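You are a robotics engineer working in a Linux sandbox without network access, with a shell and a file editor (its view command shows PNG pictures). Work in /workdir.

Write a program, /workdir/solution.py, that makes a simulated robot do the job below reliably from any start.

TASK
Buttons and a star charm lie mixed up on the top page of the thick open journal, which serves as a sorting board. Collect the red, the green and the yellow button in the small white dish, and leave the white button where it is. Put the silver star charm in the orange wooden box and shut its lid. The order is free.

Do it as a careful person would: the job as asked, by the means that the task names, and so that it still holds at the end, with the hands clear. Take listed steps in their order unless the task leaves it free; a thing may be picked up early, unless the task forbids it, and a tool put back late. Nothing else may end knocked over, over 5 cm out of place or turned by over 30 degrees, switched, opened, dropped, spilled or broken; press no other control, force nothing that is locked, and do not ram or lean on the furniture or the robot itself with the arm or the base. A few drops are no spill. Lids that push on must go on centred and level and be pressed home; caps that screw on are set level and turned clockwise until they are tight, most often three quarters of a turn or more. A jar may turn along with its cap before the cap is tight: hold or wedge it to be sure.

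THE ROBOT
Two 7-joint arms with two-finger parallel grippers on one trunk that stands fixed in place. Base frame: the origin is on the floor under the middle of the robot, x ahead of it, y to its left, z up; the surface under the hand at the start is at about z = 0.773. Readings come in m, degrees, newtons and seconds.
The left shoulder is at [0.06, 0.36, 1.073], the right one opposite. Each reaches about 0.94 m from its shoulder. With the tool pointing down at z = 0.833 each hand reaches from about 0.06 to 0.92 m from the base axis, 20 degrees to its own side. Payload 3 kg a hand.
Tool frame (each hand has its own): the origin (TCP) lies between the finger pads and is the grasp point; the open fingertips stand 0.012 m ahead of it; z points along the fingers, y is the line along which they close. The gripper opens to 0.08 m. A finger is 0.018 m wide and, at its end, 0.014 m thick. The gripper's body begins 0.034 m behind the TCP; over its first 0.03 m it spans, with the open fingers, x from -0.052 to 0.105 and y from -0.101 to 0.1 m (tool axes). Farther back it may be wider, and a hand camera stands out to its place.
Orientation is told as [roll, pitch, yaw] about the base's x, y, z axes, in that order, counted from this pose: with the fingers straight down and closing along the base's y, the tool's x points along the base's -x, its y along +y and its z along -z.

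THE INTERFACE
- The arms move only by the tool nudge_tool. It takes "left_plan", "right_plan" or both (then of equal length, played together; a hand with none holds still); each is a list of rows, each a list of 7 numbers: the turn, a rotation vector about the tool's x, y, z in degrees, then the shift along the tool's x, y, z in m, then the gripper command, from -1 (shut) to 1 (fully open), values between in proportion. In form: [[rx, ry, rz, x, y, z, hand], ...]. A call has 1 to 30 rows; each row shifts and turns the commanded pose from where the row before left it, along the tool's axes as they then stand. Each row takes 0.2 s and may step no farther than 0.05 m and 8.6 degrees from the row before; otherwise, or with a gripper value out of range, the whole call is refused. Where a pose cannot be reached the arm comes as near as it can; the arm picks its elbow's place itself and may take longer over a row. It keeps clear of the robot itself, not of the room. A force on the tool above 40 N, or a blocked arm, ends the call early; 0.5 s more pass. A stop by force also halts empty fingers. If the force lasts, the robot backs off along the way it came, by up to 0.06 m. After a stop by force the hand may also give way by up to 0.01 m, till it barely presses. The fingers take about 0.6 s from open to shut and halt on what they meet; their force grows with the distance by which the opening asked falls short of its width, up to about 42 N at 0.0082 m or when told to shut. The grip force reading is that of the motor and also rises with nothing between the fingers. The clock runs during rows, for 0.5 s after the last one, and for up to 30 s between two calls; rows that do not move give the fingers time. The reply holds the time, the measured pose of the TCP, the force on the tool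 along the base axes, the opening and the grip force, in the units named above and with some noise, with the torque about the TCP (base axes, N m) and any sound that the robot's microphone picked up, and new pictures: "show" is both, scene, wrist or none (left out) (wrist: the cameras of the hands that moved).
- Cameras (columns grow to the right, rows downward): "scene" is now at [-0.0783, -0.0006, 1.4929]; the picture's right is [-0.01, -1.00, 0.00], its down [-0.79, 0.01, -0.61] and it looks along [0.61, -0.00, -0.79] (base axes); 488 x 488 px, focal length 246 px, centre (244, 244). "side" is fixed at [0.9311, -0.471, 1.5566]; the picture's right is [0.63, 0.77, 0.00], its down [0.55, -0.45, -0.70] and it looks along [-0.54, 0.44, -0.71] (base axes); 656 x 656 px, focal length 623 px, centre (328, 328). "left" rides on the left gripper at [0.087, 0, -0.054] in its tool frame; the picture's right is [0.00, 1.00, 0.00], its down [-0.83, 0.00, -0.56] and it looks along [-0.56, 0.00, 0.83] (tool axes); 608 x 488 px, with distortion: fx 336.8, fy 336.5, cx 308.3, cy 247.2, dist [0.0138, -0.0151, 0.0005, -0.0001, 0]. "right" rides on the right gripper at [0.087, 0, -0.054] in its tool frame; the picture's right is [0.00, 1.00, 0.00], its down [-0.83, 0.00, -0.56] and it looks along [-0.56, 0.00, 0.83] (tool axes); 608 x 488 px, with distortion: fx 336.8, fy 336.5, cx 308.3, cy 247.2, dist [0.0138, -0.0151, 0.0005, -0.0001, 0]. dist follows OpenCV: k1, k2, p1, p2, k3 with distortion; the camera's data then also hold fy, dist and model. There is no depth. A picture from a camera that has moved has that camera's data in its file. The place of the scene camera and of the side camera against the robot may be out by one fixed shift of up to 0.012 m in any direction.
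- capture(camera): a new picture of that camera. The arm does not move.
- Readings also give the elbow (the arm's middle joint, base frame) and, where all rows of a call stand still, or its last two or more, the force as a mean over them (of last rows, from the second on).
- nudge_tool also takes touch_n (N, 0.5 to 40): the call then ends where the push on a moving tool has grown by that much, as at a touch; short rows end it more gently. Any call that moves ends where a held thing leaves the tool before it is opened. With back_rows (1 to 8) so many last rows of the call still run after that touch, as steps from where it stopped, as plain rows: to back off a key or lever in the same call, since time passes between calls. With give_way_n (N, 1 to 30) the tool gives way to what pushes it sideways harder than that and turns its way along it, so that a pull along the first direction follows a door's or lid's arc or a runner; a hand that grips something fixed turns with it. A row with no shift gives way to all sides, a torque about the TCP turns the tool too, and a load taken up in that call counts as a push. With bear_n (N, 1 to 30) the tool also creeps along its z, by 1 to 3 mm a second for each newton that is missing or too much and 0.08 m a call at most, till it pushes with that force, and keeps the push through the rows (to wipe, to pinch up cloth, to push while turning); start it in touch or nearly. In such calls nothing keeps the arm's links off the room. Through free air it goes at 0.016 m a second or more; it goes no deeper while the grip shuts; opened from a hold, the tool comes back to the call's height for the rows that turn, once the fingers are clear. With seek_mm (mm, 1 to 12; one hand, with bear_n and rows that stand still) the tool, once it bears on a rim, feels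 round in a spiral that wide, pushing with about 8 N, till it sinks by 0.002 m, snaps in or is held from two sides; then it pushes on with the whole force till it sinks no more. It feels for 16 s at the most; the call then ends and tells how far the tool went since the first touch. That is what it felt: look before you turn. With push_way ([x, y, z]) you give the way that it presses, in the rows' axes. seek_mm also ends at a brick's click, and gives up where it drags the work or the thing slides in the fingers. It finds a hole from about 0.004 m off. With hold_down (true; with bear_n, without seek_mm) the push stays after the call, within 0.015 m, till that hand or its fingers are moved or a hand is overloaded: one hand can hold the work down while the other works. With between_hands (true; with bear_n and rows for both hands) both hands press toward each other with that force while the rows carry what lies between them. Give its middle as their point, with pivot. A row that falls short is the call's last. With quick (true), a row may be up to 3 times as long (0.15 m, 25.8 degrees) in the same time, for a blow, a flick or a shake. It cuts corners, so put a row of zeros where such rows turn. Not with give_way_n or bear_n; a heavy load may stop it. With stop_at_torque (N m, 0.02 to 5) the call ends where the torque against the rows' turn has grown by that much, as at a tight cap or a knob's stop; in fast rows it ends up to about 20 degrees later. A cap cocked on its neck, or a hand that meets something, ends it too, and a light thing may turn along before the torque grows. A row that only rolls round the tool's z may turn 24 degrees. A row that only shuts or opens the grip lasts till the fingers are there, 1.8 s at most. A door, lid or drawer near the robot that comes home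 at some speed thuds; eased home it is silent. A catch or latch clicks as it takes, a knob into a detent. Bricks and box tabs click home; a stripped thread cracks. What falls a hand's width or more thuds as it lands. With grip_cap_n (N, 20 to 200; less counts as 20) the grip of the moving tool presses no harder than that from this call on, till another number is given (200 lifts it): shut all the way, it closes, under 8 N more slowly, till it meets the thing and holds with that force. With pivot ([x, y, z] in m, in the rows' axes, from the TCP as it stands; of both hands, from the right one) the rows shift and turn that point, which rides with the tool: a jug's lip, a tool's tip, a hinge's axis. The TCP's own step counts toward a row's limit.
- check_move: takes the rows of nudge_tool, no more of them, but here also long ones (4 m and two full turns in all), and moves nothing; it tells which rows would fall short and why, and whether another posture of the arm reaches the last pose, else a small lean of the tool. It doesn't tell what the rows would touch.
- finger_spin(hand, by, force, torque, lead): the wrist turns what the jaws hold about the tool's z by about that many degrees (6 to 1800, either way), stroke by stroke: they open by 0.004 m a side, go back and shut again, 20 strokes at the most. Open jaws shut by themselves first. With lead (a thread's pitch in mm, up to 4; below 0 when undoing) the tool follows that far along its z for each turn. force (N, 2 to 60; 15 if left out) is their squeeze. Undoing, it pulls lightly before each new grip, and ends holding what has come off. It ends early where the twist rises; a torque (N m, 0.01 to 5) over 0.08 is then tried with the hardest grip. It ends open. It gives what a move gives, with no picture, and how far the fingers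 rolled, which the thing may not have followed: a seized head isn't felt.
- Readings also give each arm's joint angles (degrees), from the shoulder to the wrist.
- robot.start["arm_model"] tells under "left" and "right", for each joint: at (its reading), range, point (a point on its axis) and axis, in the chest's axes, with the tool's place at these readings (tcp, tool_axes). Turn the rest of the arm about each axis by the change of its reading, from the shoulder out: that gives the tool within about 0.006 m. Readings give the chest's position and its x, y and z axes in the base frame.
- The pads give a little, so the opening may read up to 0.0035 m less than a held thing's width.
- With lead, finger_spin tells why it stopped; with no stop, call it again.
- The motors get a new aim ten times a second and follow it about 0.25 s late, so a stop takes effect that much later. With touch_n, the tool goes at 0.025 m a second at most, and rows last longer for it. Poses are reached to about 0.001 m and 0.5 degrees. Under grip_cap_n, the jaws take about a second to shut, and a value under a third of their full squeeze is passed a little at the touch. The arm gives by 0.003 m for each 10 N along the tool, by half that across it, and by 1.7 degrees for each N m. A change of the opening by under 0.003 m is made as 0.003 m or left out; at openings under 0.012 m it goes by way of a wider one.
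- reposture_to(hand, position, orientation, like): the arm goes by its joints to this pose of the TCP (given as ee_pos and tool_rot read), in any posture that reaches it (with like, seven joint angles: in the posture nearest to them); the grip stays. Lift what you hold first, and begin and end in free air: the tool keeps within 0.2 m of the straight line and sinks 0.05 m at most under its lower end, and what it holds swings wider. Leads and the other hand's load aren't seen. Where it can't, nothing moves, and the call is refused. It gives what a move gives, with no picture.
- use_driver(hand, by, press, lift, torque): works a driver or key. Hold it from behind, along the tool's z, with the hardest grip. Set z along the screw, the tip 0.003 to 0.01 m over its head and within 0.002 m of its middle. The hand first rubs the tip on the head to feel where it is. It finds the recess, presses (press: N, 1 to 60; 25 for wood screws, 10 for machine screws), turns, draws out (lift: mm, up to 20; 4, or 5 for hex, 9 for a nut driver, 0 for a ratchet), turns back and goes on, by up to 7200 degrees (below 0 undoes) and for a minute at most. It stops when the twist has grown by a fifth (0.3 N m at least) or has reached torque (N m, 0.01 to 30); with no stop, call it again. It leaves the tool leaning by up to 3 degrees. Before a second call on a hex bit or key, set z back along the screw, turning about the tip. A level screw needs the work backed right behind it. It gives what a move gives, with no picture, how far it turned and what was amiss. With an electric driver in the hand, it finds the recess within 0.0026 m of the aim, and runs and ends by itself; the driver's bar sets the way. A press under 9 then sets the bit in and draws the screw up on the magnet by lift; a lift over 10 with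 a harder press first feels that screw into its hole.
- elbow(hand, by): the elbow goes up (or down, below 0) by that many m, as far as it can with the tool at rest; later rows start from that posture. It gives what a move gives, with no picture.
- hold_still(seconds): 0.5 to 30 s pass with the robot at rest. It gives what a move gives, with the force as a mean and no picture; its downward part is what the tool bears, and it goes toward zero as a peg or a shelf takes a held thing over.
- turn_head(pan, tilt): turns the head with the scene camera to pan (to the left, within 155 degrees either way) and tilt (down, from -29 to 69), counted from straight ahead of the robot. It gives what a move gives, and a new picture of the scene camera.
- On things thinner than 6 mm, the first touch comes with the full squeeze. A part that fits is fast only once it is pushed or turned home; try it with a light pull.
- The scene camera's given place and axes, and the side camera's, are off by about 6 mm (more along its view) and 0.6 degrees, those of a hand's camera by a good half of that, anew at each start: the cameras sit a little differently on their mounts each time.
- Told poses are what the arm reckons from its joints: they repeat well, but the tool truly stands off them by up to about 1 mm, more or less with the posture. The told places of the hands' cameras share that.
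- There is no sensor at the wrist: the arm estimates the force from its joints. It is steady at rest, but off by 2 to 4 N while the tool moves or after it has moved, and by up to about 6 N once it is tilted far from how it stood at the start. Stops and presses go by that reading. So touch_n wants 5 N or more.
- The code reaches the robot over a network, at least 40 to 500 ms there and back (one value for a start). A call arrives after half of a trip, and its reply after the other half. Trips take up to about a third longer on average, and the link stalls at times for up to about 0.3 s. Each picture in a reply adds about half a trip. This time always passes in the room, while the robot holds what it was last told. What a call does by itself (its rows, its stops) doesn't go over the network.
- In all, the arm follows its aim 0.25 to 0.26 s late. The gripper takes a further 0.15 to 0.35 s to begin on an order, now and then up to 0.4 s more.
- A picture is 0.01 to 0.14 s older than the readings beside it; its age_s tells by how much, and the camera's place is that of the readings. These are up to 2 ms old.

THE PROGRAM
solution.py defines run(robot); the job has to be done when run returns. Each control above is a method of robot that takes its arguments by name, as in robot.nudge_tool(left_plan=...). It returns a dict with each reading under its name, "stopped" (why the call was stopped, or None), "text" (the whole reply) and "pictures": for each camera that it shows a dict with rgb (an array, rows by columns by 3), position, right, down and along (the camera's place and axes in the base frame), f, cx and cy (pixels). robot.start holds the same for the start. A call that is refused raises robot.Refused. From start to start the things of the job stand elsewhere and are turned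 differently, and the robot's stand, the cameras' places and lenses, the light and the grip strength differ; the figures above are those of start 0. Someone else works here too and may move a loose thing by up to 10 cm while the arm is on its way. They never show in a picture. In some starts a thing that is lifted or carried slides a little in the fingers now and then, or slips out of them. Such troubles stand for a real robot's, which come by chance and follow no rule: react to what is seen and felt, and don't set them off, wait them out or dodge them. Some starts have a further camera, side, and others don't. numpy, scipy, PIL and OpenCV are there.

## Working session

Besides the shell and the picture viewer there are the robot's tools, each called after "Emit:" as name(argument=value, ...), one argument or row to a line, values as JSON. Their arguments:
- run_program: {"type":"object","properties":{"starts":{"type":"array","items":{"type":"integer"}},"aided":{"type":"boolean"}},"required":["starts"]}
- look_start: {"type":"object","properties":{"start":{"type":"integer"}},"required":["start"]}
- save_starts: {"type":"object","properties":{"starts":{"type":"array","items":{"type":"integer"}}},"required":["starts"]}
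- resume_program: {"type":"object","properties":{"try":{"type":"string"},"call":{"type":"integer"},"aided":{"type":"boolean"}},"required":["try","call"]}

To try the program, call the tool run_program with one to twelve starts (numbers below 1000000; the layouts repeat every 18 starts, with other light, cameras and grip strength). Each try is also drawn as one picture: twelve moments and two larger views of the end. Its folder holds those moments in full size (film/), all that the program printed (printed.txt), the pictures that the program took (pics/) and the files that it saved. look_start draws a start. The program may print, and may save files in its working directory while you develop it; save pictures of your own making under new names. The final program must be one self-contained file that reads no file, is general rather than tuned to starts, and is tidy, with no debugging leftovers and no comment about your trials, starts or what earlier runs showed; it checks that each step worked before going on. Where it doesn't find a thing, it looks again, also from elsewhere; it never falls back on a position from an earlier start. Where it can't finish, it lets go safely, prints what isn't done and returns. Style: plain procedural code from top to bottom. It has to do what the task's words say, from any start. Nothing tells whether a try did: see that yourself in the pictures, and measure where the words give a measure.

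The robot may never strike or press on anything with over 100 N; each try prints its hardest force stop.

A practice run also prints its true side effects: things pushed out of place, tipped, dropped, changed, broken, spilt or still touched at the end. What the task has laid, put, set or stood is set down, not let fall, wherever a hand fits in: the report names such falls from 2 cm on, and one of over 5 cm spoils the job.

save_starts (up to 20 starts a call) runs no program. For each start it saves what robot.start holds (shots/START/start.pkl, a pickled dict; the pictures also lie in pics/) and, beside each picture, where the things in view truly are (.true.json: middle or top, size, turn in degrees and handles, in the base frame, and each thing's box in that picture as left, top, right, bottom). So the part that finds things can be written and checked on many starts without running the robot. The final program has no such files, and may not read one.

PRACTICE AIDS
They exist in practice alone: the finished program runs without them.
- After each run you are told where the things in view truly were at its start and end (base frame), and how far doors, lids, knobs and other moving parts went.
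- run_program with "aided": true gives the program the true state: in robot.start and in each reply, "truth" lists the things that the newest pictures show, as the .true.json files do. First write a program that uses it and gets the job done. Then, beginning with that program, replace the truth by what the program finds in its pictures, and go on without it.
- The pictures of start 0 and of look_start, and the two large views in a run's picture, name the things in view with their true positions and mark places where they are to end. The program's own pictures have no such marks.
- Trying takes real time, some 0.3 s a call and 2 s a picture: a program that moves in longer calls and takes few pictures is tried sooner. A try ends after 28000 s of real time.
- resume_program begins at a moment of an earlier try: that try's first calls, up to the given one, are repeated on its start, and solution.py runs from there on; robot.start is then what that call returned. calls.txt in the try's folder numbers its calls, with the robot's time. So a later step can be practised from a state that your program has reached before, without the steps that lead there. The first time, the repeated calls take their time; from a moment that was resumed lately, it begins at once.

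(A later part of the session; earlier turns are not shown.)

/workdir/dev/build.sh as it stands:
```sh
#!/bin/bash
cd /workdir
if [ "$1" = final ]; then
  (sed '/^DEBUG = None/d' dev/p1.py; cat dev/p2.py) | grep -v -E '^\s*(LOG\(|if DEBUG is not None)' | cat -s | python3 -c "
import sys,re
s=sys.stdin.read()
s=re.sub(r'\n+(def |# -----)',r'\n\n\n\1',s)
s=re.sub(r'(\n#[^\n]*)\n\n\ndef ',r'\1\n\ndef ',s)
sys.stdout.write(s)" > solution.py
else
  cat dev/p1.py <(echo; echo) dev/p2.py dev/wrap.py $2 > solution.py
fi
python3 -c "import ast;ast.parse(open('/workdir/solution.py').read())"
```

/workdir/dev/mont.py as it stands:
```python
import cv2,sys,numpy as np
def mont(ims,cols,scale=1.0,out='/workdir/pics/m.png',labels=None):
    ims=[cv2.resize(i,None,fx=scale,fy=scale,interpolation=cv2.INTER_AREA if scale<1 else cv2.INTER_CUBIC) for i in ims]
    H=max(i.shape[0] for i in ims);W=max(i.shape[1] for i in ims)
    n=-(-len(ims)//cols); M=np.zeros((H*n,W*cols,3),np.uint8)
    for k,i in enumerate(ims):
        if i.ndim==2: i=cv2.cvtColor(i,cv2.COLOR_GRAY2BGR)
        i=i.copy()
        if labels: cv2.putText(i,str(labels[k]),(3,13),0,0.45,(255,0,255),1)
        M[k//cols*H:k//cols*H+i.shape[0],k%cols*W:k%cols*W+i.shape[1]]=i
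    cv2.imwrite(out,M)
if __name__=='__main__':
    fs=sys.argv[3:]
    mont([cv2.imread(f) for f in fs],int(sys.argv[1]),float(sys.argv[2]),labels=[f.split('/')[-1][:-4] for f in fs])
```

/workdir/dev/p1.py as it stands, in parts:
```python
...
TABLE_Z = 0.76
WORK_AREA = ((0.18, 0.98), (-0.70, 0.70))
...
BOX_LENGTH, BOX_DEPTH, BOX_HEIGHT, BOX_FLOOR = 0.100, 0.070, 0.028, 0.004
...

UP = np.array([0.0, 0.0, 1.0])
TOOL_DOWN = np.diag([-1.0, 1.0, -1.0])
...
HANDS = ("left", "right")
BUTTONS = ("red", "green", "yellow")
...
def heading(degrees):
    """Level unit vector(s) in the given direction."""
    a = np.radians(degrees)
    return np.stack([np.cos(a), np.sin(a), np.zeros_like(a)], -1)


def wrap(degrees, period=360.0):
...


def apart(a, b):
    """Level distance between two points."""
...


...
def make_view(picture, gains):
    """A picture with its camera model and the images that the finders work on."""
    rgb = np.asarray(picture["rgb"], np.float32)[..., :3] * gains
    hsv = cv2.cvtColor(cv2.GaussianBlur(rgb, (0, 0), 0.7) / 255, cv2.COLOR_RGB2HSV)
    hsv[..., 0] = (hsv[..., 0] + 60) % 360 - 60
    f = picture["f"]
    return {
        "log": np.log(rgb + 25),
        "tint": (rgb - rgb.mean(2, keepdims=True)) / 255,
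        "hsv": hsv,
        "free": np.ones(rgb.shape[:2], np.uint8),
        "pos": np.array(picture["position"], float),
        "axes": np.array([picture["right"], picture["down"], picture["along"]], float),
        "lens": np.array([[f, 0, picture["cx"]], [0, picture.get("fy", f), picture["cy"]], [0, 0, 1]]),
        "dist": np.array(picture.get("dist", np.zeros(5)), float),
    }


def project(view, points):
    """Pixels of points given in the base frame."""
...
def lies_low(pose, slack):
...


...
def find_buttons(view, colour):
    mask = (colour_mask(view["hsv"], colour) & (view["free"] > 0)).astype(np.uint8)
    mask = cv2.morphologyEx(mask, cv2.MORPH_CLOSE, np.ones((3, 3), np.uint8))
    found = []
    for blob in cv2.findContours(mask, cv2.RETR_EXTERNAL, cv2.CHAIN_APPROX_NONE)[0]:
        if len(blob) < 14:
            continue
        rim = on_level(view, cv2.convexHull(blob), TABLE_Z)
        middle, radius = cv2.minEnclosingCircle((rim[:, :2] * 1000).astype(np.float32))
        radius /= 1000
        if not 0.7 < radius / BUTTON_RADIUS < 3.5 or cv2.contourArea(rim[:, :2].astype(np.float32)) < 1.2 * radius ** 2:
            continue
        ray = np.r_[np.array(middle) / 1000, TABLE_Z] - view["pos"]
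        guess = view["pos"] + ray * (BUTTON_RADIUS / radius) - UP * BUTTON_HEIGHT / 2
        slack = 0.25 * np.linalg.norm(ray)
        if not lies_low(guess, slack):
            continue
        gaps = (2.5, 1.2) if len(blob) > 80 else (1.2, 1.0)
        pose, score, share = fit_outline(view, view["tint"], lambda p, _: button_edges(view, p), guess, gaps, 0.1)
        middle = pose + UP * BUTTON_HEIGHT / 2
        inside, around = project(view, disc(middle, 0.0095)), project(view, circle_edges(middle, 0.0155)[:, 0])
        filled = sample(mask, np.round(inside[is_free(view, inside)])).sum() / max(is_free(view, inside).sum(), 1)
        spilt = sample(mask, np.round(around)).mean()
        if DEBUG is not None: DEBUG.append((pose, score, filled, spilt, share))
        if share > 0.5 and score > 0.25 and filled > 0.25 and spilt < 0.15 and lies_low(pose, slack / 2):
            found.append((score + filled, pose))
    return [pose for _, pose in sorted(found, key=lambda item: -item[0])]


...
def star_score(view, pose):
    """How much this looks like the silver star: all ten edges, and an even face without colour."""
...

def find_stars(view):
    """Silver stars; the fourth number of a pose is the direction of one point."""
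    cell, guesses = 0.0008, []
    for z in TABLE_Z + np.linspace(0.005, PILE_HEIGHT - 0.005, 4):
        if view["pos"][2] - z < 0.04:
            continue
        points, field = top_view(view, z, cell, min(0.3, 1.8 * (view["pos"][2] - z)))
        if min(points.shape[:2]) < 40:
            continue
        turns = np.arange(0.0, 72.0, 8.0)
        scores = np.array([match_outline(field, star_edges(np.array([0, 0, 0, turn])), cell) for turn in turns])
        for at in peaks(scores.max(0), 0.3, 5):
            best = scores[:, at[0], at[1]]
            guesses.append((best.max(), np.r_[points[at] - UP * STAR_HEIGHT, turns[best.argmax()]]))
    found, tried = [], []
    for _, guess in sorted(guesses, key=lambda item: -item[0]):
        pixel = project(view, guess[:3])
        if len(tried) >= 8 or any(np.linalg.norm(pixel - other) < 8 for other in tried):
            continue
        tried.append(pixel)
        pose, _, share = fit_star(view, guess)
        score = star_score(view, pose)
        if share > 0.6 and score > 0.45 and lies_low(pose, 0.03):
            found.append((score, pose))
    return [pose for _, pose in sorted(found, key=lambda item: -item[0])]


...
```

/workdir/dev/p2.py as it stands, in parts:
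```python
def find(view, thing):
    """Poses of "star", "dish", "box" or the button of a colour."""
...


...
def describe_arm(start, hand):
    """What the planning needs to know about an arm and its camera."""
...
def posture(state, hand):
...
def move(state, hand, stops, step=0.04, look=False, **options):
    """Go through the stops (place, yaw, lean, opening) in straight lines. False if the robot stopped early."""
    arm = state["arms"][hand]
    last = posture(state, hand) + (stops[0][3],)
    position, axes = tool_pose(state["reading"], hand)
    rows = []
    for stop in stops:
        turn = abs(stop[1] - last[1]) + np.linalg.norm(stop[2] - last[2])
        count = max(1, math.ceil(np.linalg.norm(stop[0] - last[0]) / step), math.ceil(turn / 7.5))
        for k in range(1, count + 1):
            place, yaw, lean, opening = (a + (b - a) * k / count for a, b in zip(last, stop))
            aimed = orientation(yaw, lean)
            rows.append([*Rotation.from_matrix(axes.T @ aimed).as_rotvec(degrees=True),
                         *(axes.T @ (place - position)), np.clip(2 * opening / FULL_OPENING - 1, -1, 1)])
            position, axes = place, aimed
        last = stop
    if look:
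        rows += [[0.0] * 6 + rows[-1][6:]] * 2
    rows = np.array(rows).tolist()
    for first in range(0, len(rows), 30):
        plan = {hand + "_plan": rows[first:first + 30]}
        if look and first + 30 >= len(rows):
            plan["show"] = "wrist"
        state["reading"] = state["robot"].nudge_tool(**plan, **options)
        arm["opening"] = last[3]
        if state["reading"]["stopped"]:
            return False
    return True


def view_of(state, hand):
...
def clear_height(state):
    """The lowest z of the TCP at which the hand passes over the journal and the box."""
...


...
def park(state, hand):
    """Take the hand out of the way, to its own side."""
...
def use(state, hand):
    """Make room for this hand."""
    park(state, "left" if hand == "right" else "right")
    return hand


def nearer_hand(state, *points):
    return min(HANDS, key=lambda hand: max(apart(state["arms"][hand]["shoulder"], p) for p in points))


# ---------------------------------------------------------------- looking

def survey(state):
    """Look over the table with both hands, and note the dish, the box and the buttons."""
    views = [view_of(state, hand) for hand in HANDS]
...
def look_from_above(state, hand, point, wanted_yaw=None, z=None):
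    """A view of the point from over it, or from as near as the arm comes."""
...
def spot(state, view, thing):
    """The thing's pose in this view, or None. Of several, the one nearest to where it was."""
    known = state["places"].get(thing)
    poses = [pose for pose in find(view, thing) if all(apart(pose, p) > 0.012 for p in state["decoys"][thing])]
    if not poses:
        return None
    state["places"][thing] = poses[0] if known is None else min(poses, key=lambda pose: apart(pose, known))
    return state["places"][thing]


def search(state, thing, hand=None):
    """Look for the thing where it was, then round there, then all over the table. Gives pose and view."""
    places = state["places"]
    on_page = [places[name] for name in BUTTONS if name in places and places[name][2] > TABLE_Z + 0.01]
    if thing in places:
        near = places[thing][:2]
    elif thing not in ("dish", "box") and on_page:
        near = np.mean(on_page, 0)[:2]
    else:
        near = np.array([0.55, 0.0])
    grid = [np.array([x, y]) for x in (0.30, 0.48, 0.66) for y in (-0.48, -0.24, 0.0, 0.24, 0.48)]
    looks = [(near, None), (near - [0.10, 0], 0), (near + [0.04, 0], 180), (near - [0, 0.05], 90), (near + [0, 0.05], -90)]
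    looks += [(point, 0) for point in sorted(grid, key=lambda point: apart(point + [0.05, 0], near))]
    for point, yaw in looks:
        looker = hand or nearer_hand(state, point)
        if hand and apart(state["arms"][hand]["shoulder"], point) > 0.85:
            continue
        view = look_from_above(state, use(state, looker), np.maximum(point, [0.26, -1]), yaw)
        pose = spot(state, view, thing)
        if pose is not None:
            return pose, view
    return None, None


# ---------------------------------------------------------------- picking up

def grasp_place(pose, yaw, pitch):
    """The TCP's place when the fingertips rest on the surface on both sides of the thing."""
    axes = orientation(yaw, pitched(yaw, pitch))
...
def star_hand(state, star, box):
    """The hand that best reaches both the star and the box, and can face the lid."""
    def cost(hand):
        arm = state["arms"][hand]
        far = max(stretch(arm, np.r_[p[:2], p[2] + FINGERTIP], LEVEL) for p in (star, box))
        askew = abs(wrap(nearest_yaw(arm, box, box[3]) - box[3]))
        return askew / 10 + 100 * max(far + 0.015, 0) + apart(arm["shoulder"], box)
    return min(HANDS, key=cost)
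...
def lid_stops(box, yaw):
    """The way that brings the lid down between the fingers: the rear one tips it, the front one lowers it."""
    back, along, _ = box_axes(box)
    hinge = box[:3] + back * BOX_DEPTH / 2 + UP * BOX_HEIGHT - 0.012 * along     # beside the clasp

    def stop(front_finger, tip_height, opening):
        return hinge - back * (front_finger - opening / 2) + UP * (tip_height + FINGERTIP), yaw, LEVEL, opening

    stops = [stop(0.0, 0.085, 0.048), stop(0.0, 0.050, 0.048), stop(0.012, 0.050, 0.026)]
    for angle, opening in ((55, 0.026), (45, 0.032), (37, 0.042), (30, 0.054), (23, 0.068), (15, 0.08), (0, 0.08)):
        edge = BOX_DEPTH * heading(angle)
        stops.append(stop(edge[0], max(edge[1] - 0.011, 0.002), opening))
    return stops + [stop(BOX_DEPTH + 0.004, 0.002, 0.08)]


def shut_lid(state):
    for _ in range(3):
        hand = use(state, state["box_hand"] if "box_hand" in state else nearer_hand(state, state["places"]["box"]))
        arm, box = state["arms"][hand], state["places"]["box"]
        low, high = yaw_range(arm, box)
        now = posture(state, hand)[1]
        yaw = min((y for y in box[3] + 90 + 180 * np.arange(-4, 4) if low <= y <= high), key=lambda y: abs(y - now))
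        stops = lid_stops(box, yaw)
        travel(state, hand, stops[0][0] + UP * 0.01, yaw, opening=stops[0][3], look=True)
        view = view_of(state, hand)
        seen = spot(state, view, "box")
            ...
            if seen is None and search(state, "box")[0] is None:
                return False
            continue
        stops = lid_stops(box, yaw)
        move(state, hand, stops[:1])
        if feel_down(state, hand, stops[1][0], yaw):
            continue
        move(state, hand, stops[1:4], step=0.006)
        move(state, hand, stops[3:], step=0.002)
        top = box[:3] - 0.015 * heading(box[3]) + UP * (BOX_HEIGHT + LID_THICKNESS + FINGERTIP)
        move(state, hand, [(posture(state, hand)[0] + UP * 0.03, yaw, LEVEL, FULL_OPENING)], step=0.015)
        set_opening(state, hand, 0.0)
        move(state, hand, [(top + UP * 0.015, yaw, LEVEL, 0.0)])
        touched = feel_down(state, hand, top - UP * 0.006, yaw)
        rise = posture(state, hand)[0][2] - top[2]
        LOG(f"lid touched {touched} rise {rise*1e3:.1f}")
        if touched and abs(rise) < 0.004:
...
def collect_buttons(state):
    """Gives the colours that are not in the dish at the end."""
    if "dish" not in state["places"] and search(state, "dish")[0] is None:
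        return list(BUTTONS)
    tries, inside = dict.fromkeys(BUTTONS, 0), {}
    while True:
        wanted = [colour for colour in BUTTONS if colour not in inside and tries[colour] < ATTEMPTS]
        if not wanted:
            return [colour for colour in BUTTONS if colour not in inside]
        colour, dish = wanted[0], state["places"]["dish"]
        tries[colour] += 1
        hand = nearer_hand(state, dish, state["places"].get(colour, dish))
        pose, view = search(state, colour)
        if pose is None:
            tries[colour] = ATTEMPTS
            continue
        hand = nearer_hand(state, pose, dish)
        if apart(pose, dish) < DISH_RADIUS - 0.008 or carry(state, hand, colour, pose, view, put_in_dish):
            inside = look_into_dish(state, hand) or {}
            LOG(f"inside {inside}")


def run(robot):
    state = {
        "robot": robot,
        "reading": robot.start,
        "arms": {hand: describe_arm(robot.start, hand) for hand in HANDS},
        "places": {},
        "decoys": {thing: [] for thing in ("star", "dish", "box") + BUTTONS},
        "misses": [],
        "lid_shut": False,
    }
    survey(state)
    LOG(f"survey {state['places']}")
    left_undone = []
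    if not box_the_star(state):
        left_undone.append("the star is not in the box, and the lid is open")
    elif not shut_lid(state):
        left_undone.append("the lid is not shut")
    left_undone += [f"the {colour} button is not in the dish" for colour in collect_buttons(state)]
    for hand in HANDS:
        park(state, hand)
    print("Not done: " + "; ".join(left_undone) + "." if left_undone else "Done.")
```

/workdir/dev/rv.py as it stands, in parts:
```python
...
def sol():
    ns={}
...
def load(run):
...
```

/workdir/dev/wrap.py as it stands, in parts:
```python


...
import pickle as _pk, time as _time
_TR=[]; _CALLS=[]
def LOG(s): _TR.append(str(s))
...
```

View /workdir/pics/m.png

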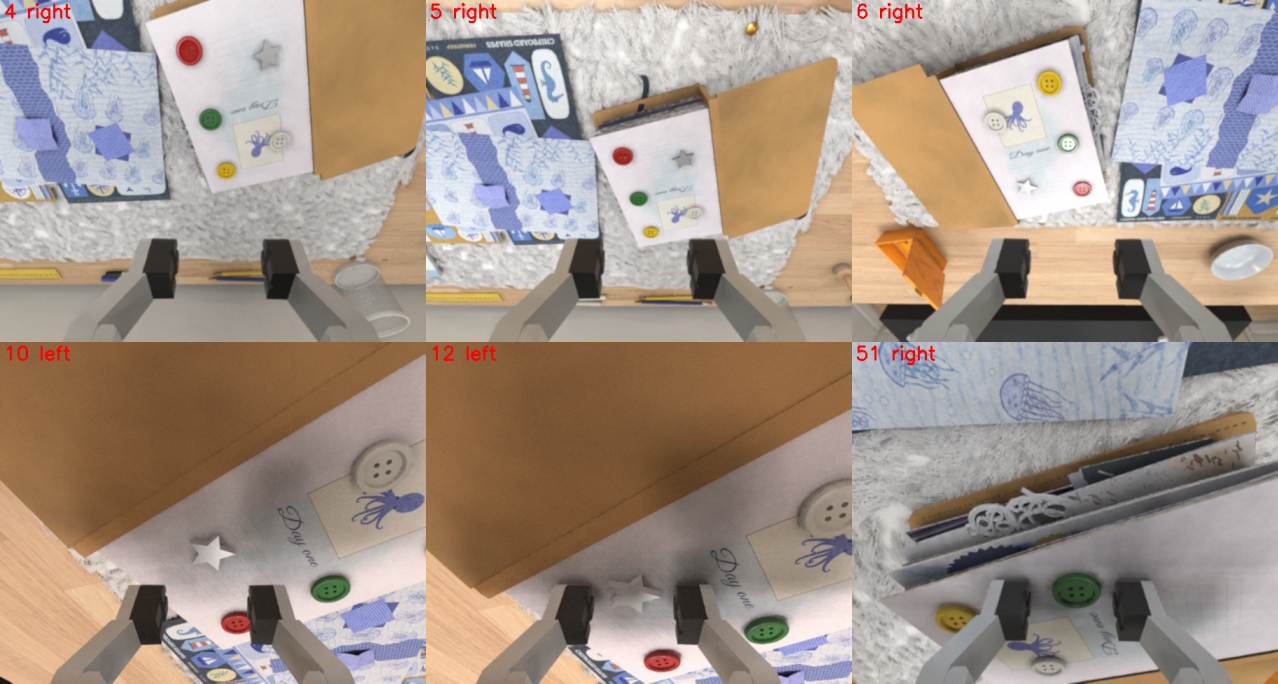

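```bash
cd /workdir && cat > dev/t1.py <<'EOF'
from rv import *
S=sol(); R=load('004_start0')
arms={h:S['describe_arm'](R[0],h) for h in ('left','right')}
def V(i,h): return S['hand_view'](R[i],h,arms[h]['error'],arms[h]['gains'])
for i,h in ((4,'right'),(5,'right'),(6,'right'),(8,'left'),(9,'left'),(10,'left'),(12,'left'),(1,'left'),(2,'right')):
    S['DEBUG']=[]
    r=S['find_stars'](V(i,h))
    print(i,[ (p.round(4),round(float(s),2),round(float(sa),2),round(float(u),2),bool(pr)) for p,s,sa,u,pr in sorted(S['DEBUG'],key=lambda d:-d[1])[:3]])
S['DEBUG']=[]
print(S['find_buttons'](V(51,'right'),'green'),S['DEBUG'])
v=V(51,'right'); m=S['colour_mask'](v['hsv'],'green')
mont([m.astype(np.uint8)*255,v['free']*255],2,0.8)
EOF
cd dev && python3 t1.py
```

```text
4 [(array([ 0.6685,  0.0388,  0.8261, 53.4948]), 0.31, 0.01, 0.02, False), (array([ 0.8048, -0.2085,  0.8095, 11.2491]), 0.27, 0.07, 0.03, False), (array([ 0.649 , -0.1046,  0.7912, 43.6508]), 0.09, 0.24, 0.06, False)]
5 [(array([ 0.6736,  0.0419,  0.8145, 58.28  ]), 0.25, 0.01, 0.02, False), (array([ 0.6501, -0.1127,  0.7715, 41.2631]), 0.2, 0.24, 0.1, False), (array([ 0.6841, -0.1759,  0.7614, 60.7127]), 0.13, 0.15, 0.04, False)]
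6 [(array([ 0.6489,  0.0459,  0.7924, 55.0292]), 0.55, 0.02, 0.02, False), (array([ 0.6406, -0.2609,  0.7995, -1.8952]), 0.46, 0.11, 0.03, True), (array([ 0.7679, -0.0365,  0.8314, 24.5788]), 0.2, 0.01, 0.06, False)]
8 [(array([ 0.676 ,  0.0344,  0.813 , 53.7287]), 0.51, 0.08, 0.02, False), (array([ 0.6656, -0.1298,  0.7837, 27.2729]), 0.26, 0.21, 0.03, False), (array([ 0.6146, -0.1197,  0.809 , 43.9646]), 0.23, 0.38, 0.03, False)]
9 [(array([ 0.6671,  0.0332,  0.814 , 53.8963]), 0.87, 0.09, 0.01, False), (array([ 0.779 , -0.0032,  0.7441, 18.866 ]), 0.22, 0.37, 0.04, False), (array([ 0.6331, -0.1284,  0.8014, 43.4612]), 0.15, 0.37, 0.03, False)]
10 [(array([ 0.6698,  0.0375,  0.822 , 54.2102]), 0.74, 0.1, 0.08, False), (array([ 0.7762,  0.0089,  0.7832, 22.0664]), 0.22, 0.37, 0.04, False), (array([ 0.738 , -0.0484,  0.8071,  2.652 ]), 0.17, 0.07, 0.02, False)]
12 [(array([ 0.6717,  0.0432,  0.8244, 54.8435]), 0.23, 0.04, 0.08, False), (array([ 0.6643, -0.006 ,  0.7934, 20.6223]), 0.13, 0.1, 0.08, False), (array([ 0.7113,  0.0073,  0.7998, 28.9315]), -0.0, 0.1, 0.08, False)]
1 [(array([ 0.4975,  0.2708,  0.7912, 55.6869]), 0.25, 0.71, 0.01, False), (array([ 0.4502,  0.263 ,  0.7688, 23.2012]), 0.2, 0.7, 0.03, False), (array([ 0.5203,  0.236 ,  0.821 , 39.3157]), 0.1, 0.4, 0.08, False)]
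2 [(array([ 0.5602, -0.2773,  0.8518,  0.2378]), 0.66, 0.08, 0.02, True), (array([ 0.6679, -0.2027,  0.7358, 38.7433]), 0.3, 0.17, 0.05, False), (array([ 0.5432, -0.5005,  0.7675, 35.6624]), 0.21, 0.03, 0.04, False)]
[] [(array([ 0.7251, -0.006 ,  0.8208]), np.float64(0.24797925353050232), np.float64(1.0), np.float64(0.0), 1.0)]
```

View /workdir/pics/m.png

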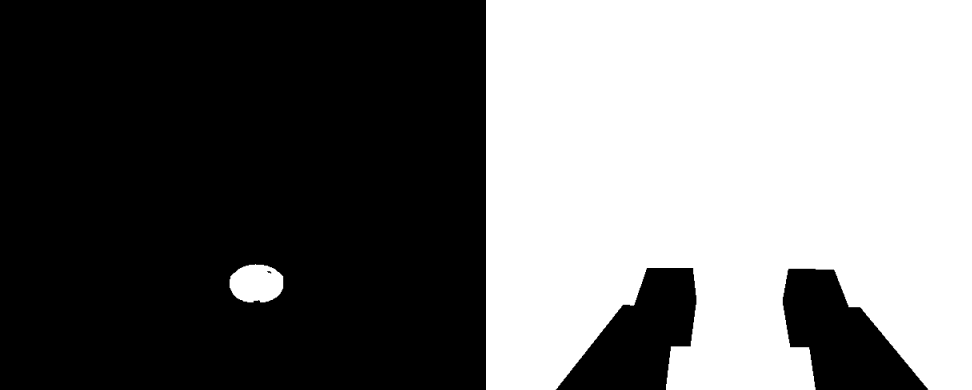

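```bash
cd /workdir && cat > dev/t2.py <<'EOF'
from rv import *
S=sol(); R=load('004_start0')
arms={h:S['describe_arm'](R[0],h) for h in ('left','right')}
def V(i,h): return S['hand_view'](R[i],h,arms[h]['error'],arms[h]['gains'])
ims=[];L=[]
for i,h in ((1,'left'),(2,'right'),(4,'right'),(5,'right'),(6,'right'),(8,'left'),(9,'left'),(10,'left'),(12,'left'),(15,'left'),(17,'left'),(20,'left')):
    v=V(i,h); p=np.array([.670,.038,.822,54]) 
    if i==15: p=np.r_[np.array(R[i][h+'_ee_pos'])-[0,0,.012],54]
    if i>15: p=np.array([.481,.272,.764,54])
    px=S['project'](v,p[:3]); r=int(0.022*337/np.linalg.norm(p[:3]-v['pos'])*1.1)
    im=cv2.copyMakeBorder(np.ascontiguousarray(R[i]['pictures'][h]['rgb'][...,::-1]),200,200,200,200,0)
    x,y=(px+200).astype(int)
    ims.append(cv2.resize(im[y-r:y+r,x-r:x+r],(240,240),interpolation=cv2.INTER_CUBIC)); L.append(i)
mont(ims,4,1,labels=L)
EOF
cd dev && python3 t2.py
```

```text
(no output)
```

View /workdir/pics/m.png

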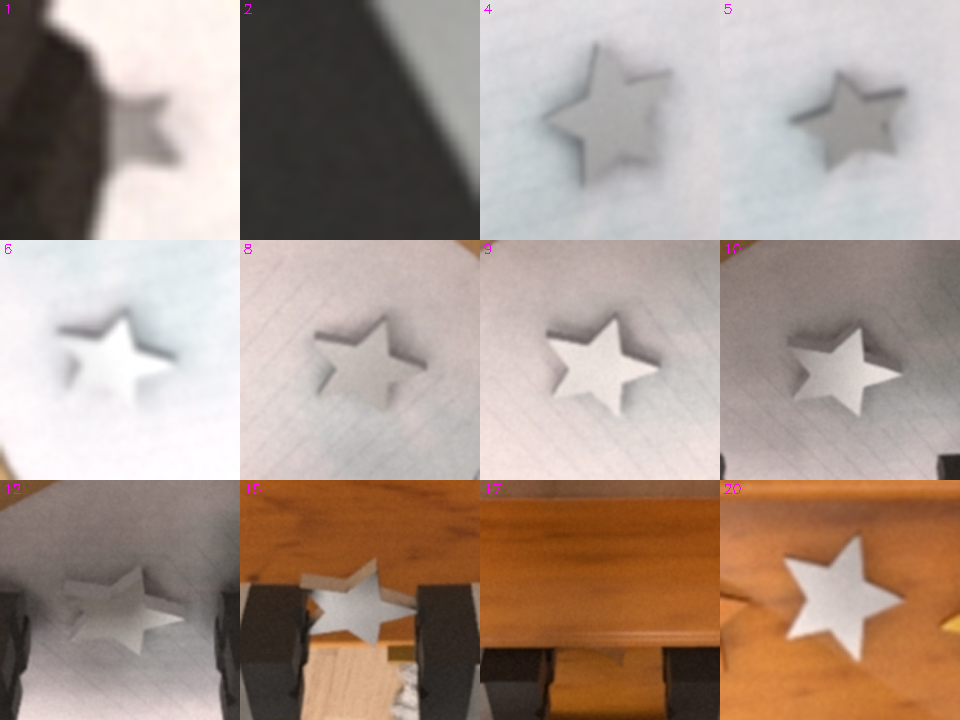

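```bash
cd /workdir && head -30 runs/004_start0/calls.txt | cut -c1-100 | tail -12; cat > dev/e3.py <<'EOF'


def _lid_exp(robot):
    st=pickle_start=robot.start
    state={"robot":robot,"reading":st,"lid_shut":False,"arms":{}}
    s0=_pk.load(open('/workdir/shots/0/start.pkl','rb'))
    state["arms"]={h:describe_arm(s0,h) for h in HANDS}
    hand='left'; state['arms'][hand]['opening']=0.048
    box=np.array([.4829,.2608,.7599,280.65,110]); yaw=posture(state,hand)[1]
    stops=lid_stops(box,yaw)
    move(state,hand,stops[1:2])
    for k in range(2,len(stops)):
        move(state,hand,stops[k-1:k+1],step=0.006 if k<4 else 0.002)
        p=robot.capture(camera='side')['pictures']['side']
        v=make_view(p,1.0); x,y=project(v,box[:3]+UP*.04).astype(int)
        cv2.imwrite(f'lid{k:02d}.png',cv2.resize(p['rgb'][y-50:y+50,x-50:x+50,::-1],(300,300),interpolation=cv2.INTER_CUBIC))
        LOG(k)
_run=_lid_exp
EOF
dev/build.sh dev dev/e3.py
```

```text
19 62.2 s nudge_tool
20 64.2 s nudge_tool
21 69.9 s nudge_tool
22 71.0 s nudge_tool
23 74.0 s nudge_tool
24 76.6 s nudge_tool
25 83.1 s nudge_tool
26 83.9 s nudge_tool
27 85.1 s nudge_tool
28 86.9 s nudge_tool
29 87.6 s nudge_tool
30 89.7 s nudge_tool
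```

Emit:
resume_program(
  try="004_start0",
  call=23,
)

```text
start 0: the program ran to its end; ended at 93 s after 19 calls; force stops 0; side effects: none; picture: runs/005_start0/film.png
truly, at the start (base frame, m): star charm middle [0.67, 0.038, 0.824], turned -90.0 degrees; wooden trinket box middle [0.483, 0.262, 0.774], turned -169.0 degrees; trinket box lid middle [0.492, 0.213, 0.821], turned to 110.0 degrees (shut 0.0, open 110.0); button middle [0.667, -0.024, 0.824], turned -90.0 degrees; trinket dish middle [0.473, -0.308, 0.773], turned 82.0 degrees; button middle [0.724, -0.008, 0.824], turned -90.0 degrees; button middle [0.782, 0.008, 0.824], turned -90.0 degrees; star charm middle [0.509, 0.275, 0.765], turned -160.0 degrees; star charm middle [0.452, 0.263, 0.765], turned -120.0 degrees; eraser middle [0.57, 0.4, 0.766], turned -70.0 degrees; journal cover middle [0.686, 0.14, 0.81], turned to 190.0 degrees (shut 0.0, open 190.0); sailing boat chipboard shape middle [0.598, -0.167, 0.775], turned -90.0 degrees; kelp chipboard shape middle [0.6, -0.21, 0.775], turned -90.0 degrees; lighthouse chipboard shape middle [0.612, -0.13, 0.775], turned -90.0 degrees; glue cap middle [0.712, -0.41, 0.935], turned 162.0 degrees; seahorse chipboard shape middle [0.61, -0.101, 0.775], turned -90.0 degrees
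truly, at the end (base frame, m): star charm middle [0.482, 0.266, 0.765], turned -61.0 degrees; wooden trinket box middle [0.484, 0.256, 0.774], turned -168.0 degrees; trinket box lid middle [0.484, 0.256, 0.791], turned to -0.0 degrees (shut 0.0, open 110.0); button middle [0.667, -0.024, 0.824], turned -90.0 degrees; trinket dish middle [0.473, -0.308, 0.773], turned 82.0 degrees; button middle [0.724, -0.008, 0.824], turned -90.0 degrees; button middle [0.782, 0.008, 0.824], turned -90.0 degrees; star charm middle [0.453, 0.257, 0.765], turned -120.0 degrees; star charm middle [0.511, 0.269, 0.765], turned -160.0 degrees; eraser middle [0.57, 0.4, 0.766], turned -70.0 degrees; journal cover middle [0.686, 0.14, 0.81], turned to 190.0 degrees (shut 0.0, open 190.0); blank hang tag middle [0.585, 0.53, 0.761], turned -88.0 degrees; blank hang tag middle [0.665, 0.53, 0.761], turned -94.0 degrees; first journal insert middle [0.714, 0.027, 0.817], turned to -0.0 degrees (shut 0.0, open 180.0); second journal insert middle [0.716, 0.027, 0.806], turned to -0.0 degrees (shut 0.0, open 175.0); journal middle [0.71, 0.024, 0.78], turned -90.0 degrees
truly, parts that move: trinket box lid turns from 0 (shut) to 110 (open) degrees: 110 at the start, -0 to 110 on the way, -0 at the end; journal cover turns from 0 (shut) to 190 (open) degrees: 190 at the start, 190 to 190 on the way, 190 at the end; first journal insert turns from 0 (shut) to 180 (open) degrees: -0 at the start, -0 to -0 on the way, -0 at the end; second journal insert turns from 0 (shut) to 175 (open) degrees: -0 at the start, -0 to -0 on the way, -0 at the end; third journal insert turns from 0 (shut) to 160 (open) degrees: -0 at the start, -0 to -0 on the way, -0 at the end
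```

```bash
cd /workdir && grep -v captu runs/005_start0/trace.txt | cut -c1-130 | grep nudge; python3 dev/mont.py 5 0.85 $(find runs/005_start0 -name 'lid*.png' | sort)
```

```text
  [1] nudge left n1 t75.2 [0.4816, 0.2005, 0.8504] [-0.2, 0.5, -169.4] w0.0483   
  [2] nudge left n5 t76.8 [0.4778, 0.2233, 0.8501] [0.1, -0.1, -169.3] w0.0262   
  [4] nudge left n6 t78.7 [0.4725, 0.2507, 0.8464] [0.1, -0.1, -169.3] w0.0262   
  [6] nudge left n7 t80.9 [0.4722, 0.2573, 0.8385] [-0.2, 0.0, -169.4] w0.0303   
  [8] nudge left n5 t82.6 [0.4707, 0.2586, 0.8309] [-0.3, 0.0, -169.1] w0.0425   
  [10] nudge left n5 t84.9 [0.4713, 0.2574, 0.8244] [0.2, -0.2, -169.0] w0.0544   
  [12] nudge left n6 t87.5 [0.4715, 0.2541, 0.8164] [0.3, 0.3, -169.5] w0.0683  ['heard: thud'] 
  [14] nudge left n6 t89.4 [0.4728, 0.2509, 0.8063] [-0.4, -0.1, -169.2] w0.0799   
  [16] nudge left n4 t90.9 [0.4724, 0.2541, 0.8025] [0.1, -0.2, -169.2] w0.0799   
  [18] nudge left n4 t92.5 [0.4715, 0.2578, 0.8018] [0.2, 0.3, -169.7] w0.0799   
```

View /workdir/pics/m.png

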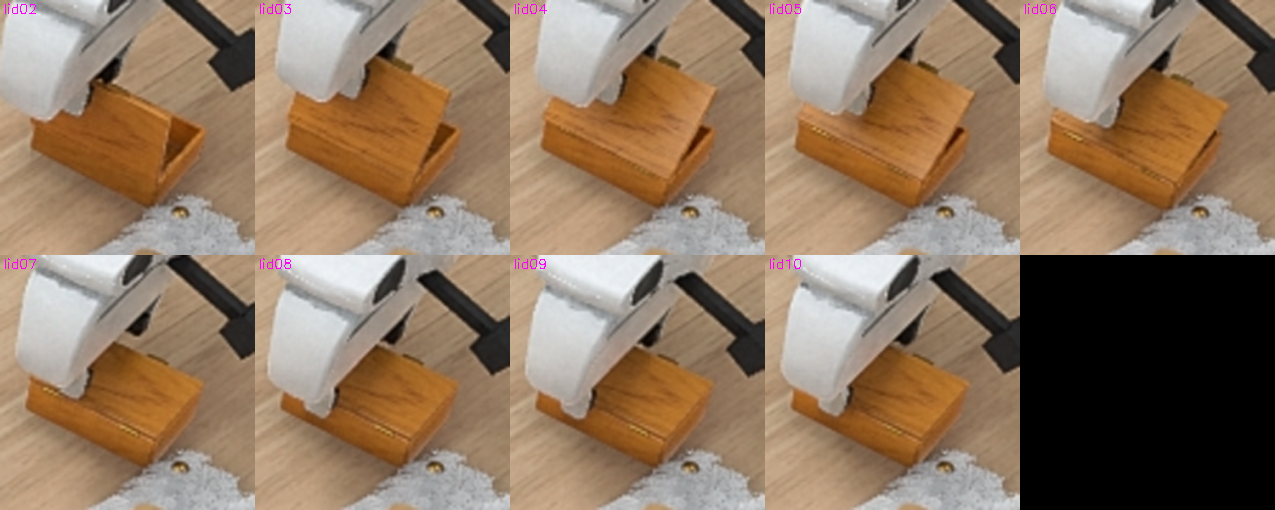

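```bash
cd /workdir && python3 - <<'EOF'
import re
p=open('dev/p1.py').read()
p=p.replace('''        "tint": (rgb - rgb.mean(2, keepdims=True)) / 255,
''','''        "tint": (rgb - rgb.mean(2, keepdims=True)) / 255,
''')
p=p.replace("share > 0.5 and score > 0.25 and filled > 0.25 and spilt","share > 0.5 and score > 0.12 and filled > 0.2 and spilt")
p=p.replace('''def find_stars(view):
    """Silver stars; the fourth number of a pose is the direction of one point."""
    cell, guesses = 0.0008, []
''','''def star_candidates(view):
    """Score and pose of what might be the silver star. A pose's fourth number is the direction of one point."""
    cell, guesses = 0.0008, []
''')
p=p.replace('''        score = star_score(view, pose)
        if share > 0.6 and score > 0.45 and lies_low(pose, 0.03):
            found.append((score, pose))
    return [pose for _, pose in sorted(found, key=lambda item: -item[0])]
''','''        if share > 0.6 and lies_low(pose, 0.03):
            found.append((star_score(view, pose), pose))
    return sorted(found, key=lambda item: -item[0])


def find_stars(view, least=STAR_SURE):
    if "stars" not in view:
        view["stars"] = star_candidates(view)
    return [pose for score, pose in view["stars"] if score > least]
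''')
p=p.replace('''UP = np.array([0.0''','''STAR_SURE, STAR_MAYBE = 0.45, 0.17     # scores

UP = np.array([0.0''')
open('dev/p1.py','w').write(p)

p=open('dev/p2.py').read()
p=p.replace('''    park(state, "left" if hand == "right" else "right")
    return hand


def nearer_hand(state, *points):
    return min(HANDS, key=lambda hand: max(apart(state["arms"][hand]["shoulder"], p) for p in points))
''','''    park(state, "left" if hand == "right" else "right")
    state["hand"] = hand
    return hand


def nearer_hand(state, *points):
    """The hand that is at work, unless the other one reaches these points clearly better."""
    def cost(hand):
        far = max(apart(state["arms"][hand]["shoulder"], point) for point in points)
        return max(far, 0.72) + 0.1 * far + 0.04 * (hand != state["hand"])
    return min(HANDS, key=cost)
''')
p=p.replace('''    poses = [pose for pose in find(view, thing) if all(apart(pose, p) > 0.012 for p in state["decoys"][thing])]
''','''    poses = find(view, thing)
''')
p=p.replace('''def search(state, thing, hand=None):
    """Look for the thing where it was, then round there, then all over the table. Gives pose and view."""
    places = state["places"]
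    on_page = [places[name] for name in BUTTONS if name in places and places[name][2] > TABLE_Z + 0.01]
    if thing in places:
        near = places[thing][:2]
    elif thing not in ("dish", "box") and on_page:
        near = np.mean(on_page, 0)[:2]
    else:
        near = np.array([0.55, 0.0])
''','''def follow_hunch(state, hand, view):
    """The star shows well only from some sides: go round what might be it. Gives pose and view."""
    for hunch in find_stars(view, STAR_MAYBE)[:2]:
        if any(apart(hunch, other) < 0.02 for other in state["hunches"]):
            continue
        state["hunches"].append(hunch)
        first = posture(state, hand)[1]
        for turn in (-100, 100):
            view = look_from_above(state, hand, hunch, first + turn, max(clear_height(state), hunch[2] + 0.09))
            pose = spot(state, view, "star")
            if pose is not None:
                return pose, view
            if not any(apart(other, hunch) < 0.03 for other in find_stars(view, STAR_MAYBE)):
                break
    return None, view


def expected_place(state, thing):
    """Where the thing was last seen; a small thing that hasn't been seen will lie among the buttons."""
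    places = state["places"]
    on_page = [places[name] for name in BUTTONS if name in places and places[name][2] > TABLE_Z + 0.03]
    if thing in places:
        return places[thing][:3]
    if thing not in ("dish", "box") and on_page:
        return np.mean(on_page, 0)
    return np.r_[np.mean(WORK_AREA, 1), TABLE_Z]


def search(state, thing, hand=None):
    """Look for the thing where it was, then round there, then all over the table. Gives pose and view."""
    near, state["hunches"] = expected_place(state, thing)[:2], []
''')
p=p.replace('''        pose = spot(state, view, thing)
        if pose is not None:
            return pose, view
    return None, None


# ---------------------------------------------------------------- picking up''','''        pose = spot(state, view, thing)
        if pose is None and thing == "star":
            pose, view = follow_hunch(state, looker, view)
        LOG(f"search {thing} {pose}")
        if pose is not None:
            return pose, view
    return None, None


# ---------------------------------------------------------------- picking up''')
p=p.replace('''            return False
        star, view = search(state, "star")
''','''            return False
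        use(state, star_hand(state, expected_place(state, "star"), state["places"]["box"]))
        star, view = search(state, "star")
''')
p=p.replace('''        return askew / 10 + 100 * max(far + 0.015, 0) + apart(arm["shoulder"], box)''','''        return askew / 10 + 100 * max(far + 0.015, 0) + apart(arm["shoulder"], box) + 0.3 * (hand != state["hand"])''')
p=p.replace('''state["box_hand"] if "box_hand" in state else nearer_hand(state, state["places"]["box"])''','''nearer_hand(state, state["places"]["box"])''')
p=p.replace('''        hand = nearer_hand(state, dish, state["places"].get(colour, dish))
''','''        use(state, nearer_hand(state, dish, expected_place(state, colour)))
''')
p=p.replace('''        "decoys": {thing: [] for thing in ("star", "dish", "box") + BUTTONS},
''','''        "hand": None,
        "hunches": [],
''')
p=p.replace('''    for angle, opening in ((55, 0.026), (45, 0.032), (37, 0.042), (30, 0.054), (23, 0.068), (15, 0.08), (0, 0.08)):
        edge = BOX_DEPTH * heading(angle)
        stops.append(stop(edge[0], max(edge[1] - 0.011, 0.002), opening))
    return stops + [stop(BOX_DEPTH + 0.004, 0.002, 0.08)]
''','''    for angle, opening in ((55, 0.026), (45, 0.032), (37, 0.042), (30, 0.054), (23, 0.068), (15, 0.08)):
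        edge = BOX_DEPTH * heading(angle)
        stops.append(stop(edge[0] - 0.002, edge[1] - 0.012, opening))
    return stops + [stop(BOX_DEPTH + 0.004, 0.005, 0.08)]
''')
p=p.replace("move(state, hand, stops[3:], step=0.002)","move(state, hand, stops[3:], step=0.004)")
open('dev/p2.py','w').write(p)
p=open('dev/wrap.py').read()
p=p.replace("_TR=[]; _CALLS=[]","_TR=[]; _CALLS=[]; np.set_printoptions(precision=4,suppress=True,linewidth=300)")
open('dev/wrap.py','w').write(p)
EOF
dev/build.sh dev; cat > dev/tr.sh <<'EOF'
#!/bin/bash
# short trace: LOG lines + stops/sounds
for d in "$@"; do for f in /workdir/runs/$d*/trace.txt; do echo "== $f $(tail -1 $f | grep -o ' t[0-9.]*')"; awk '/^  \[/{n=$1; if($0~/heard/ || ($0~/stopped/ && $0!~/as much as was asked/)) print; next}{print n,$0}' $f | grep -v -E 'survey' | sed -E 's/array//g; s/ +/ /g' | cut -c1-${W:-150}; done; done
EOF
chmod +x dev/tr.sh
```

```text
(no output)
```

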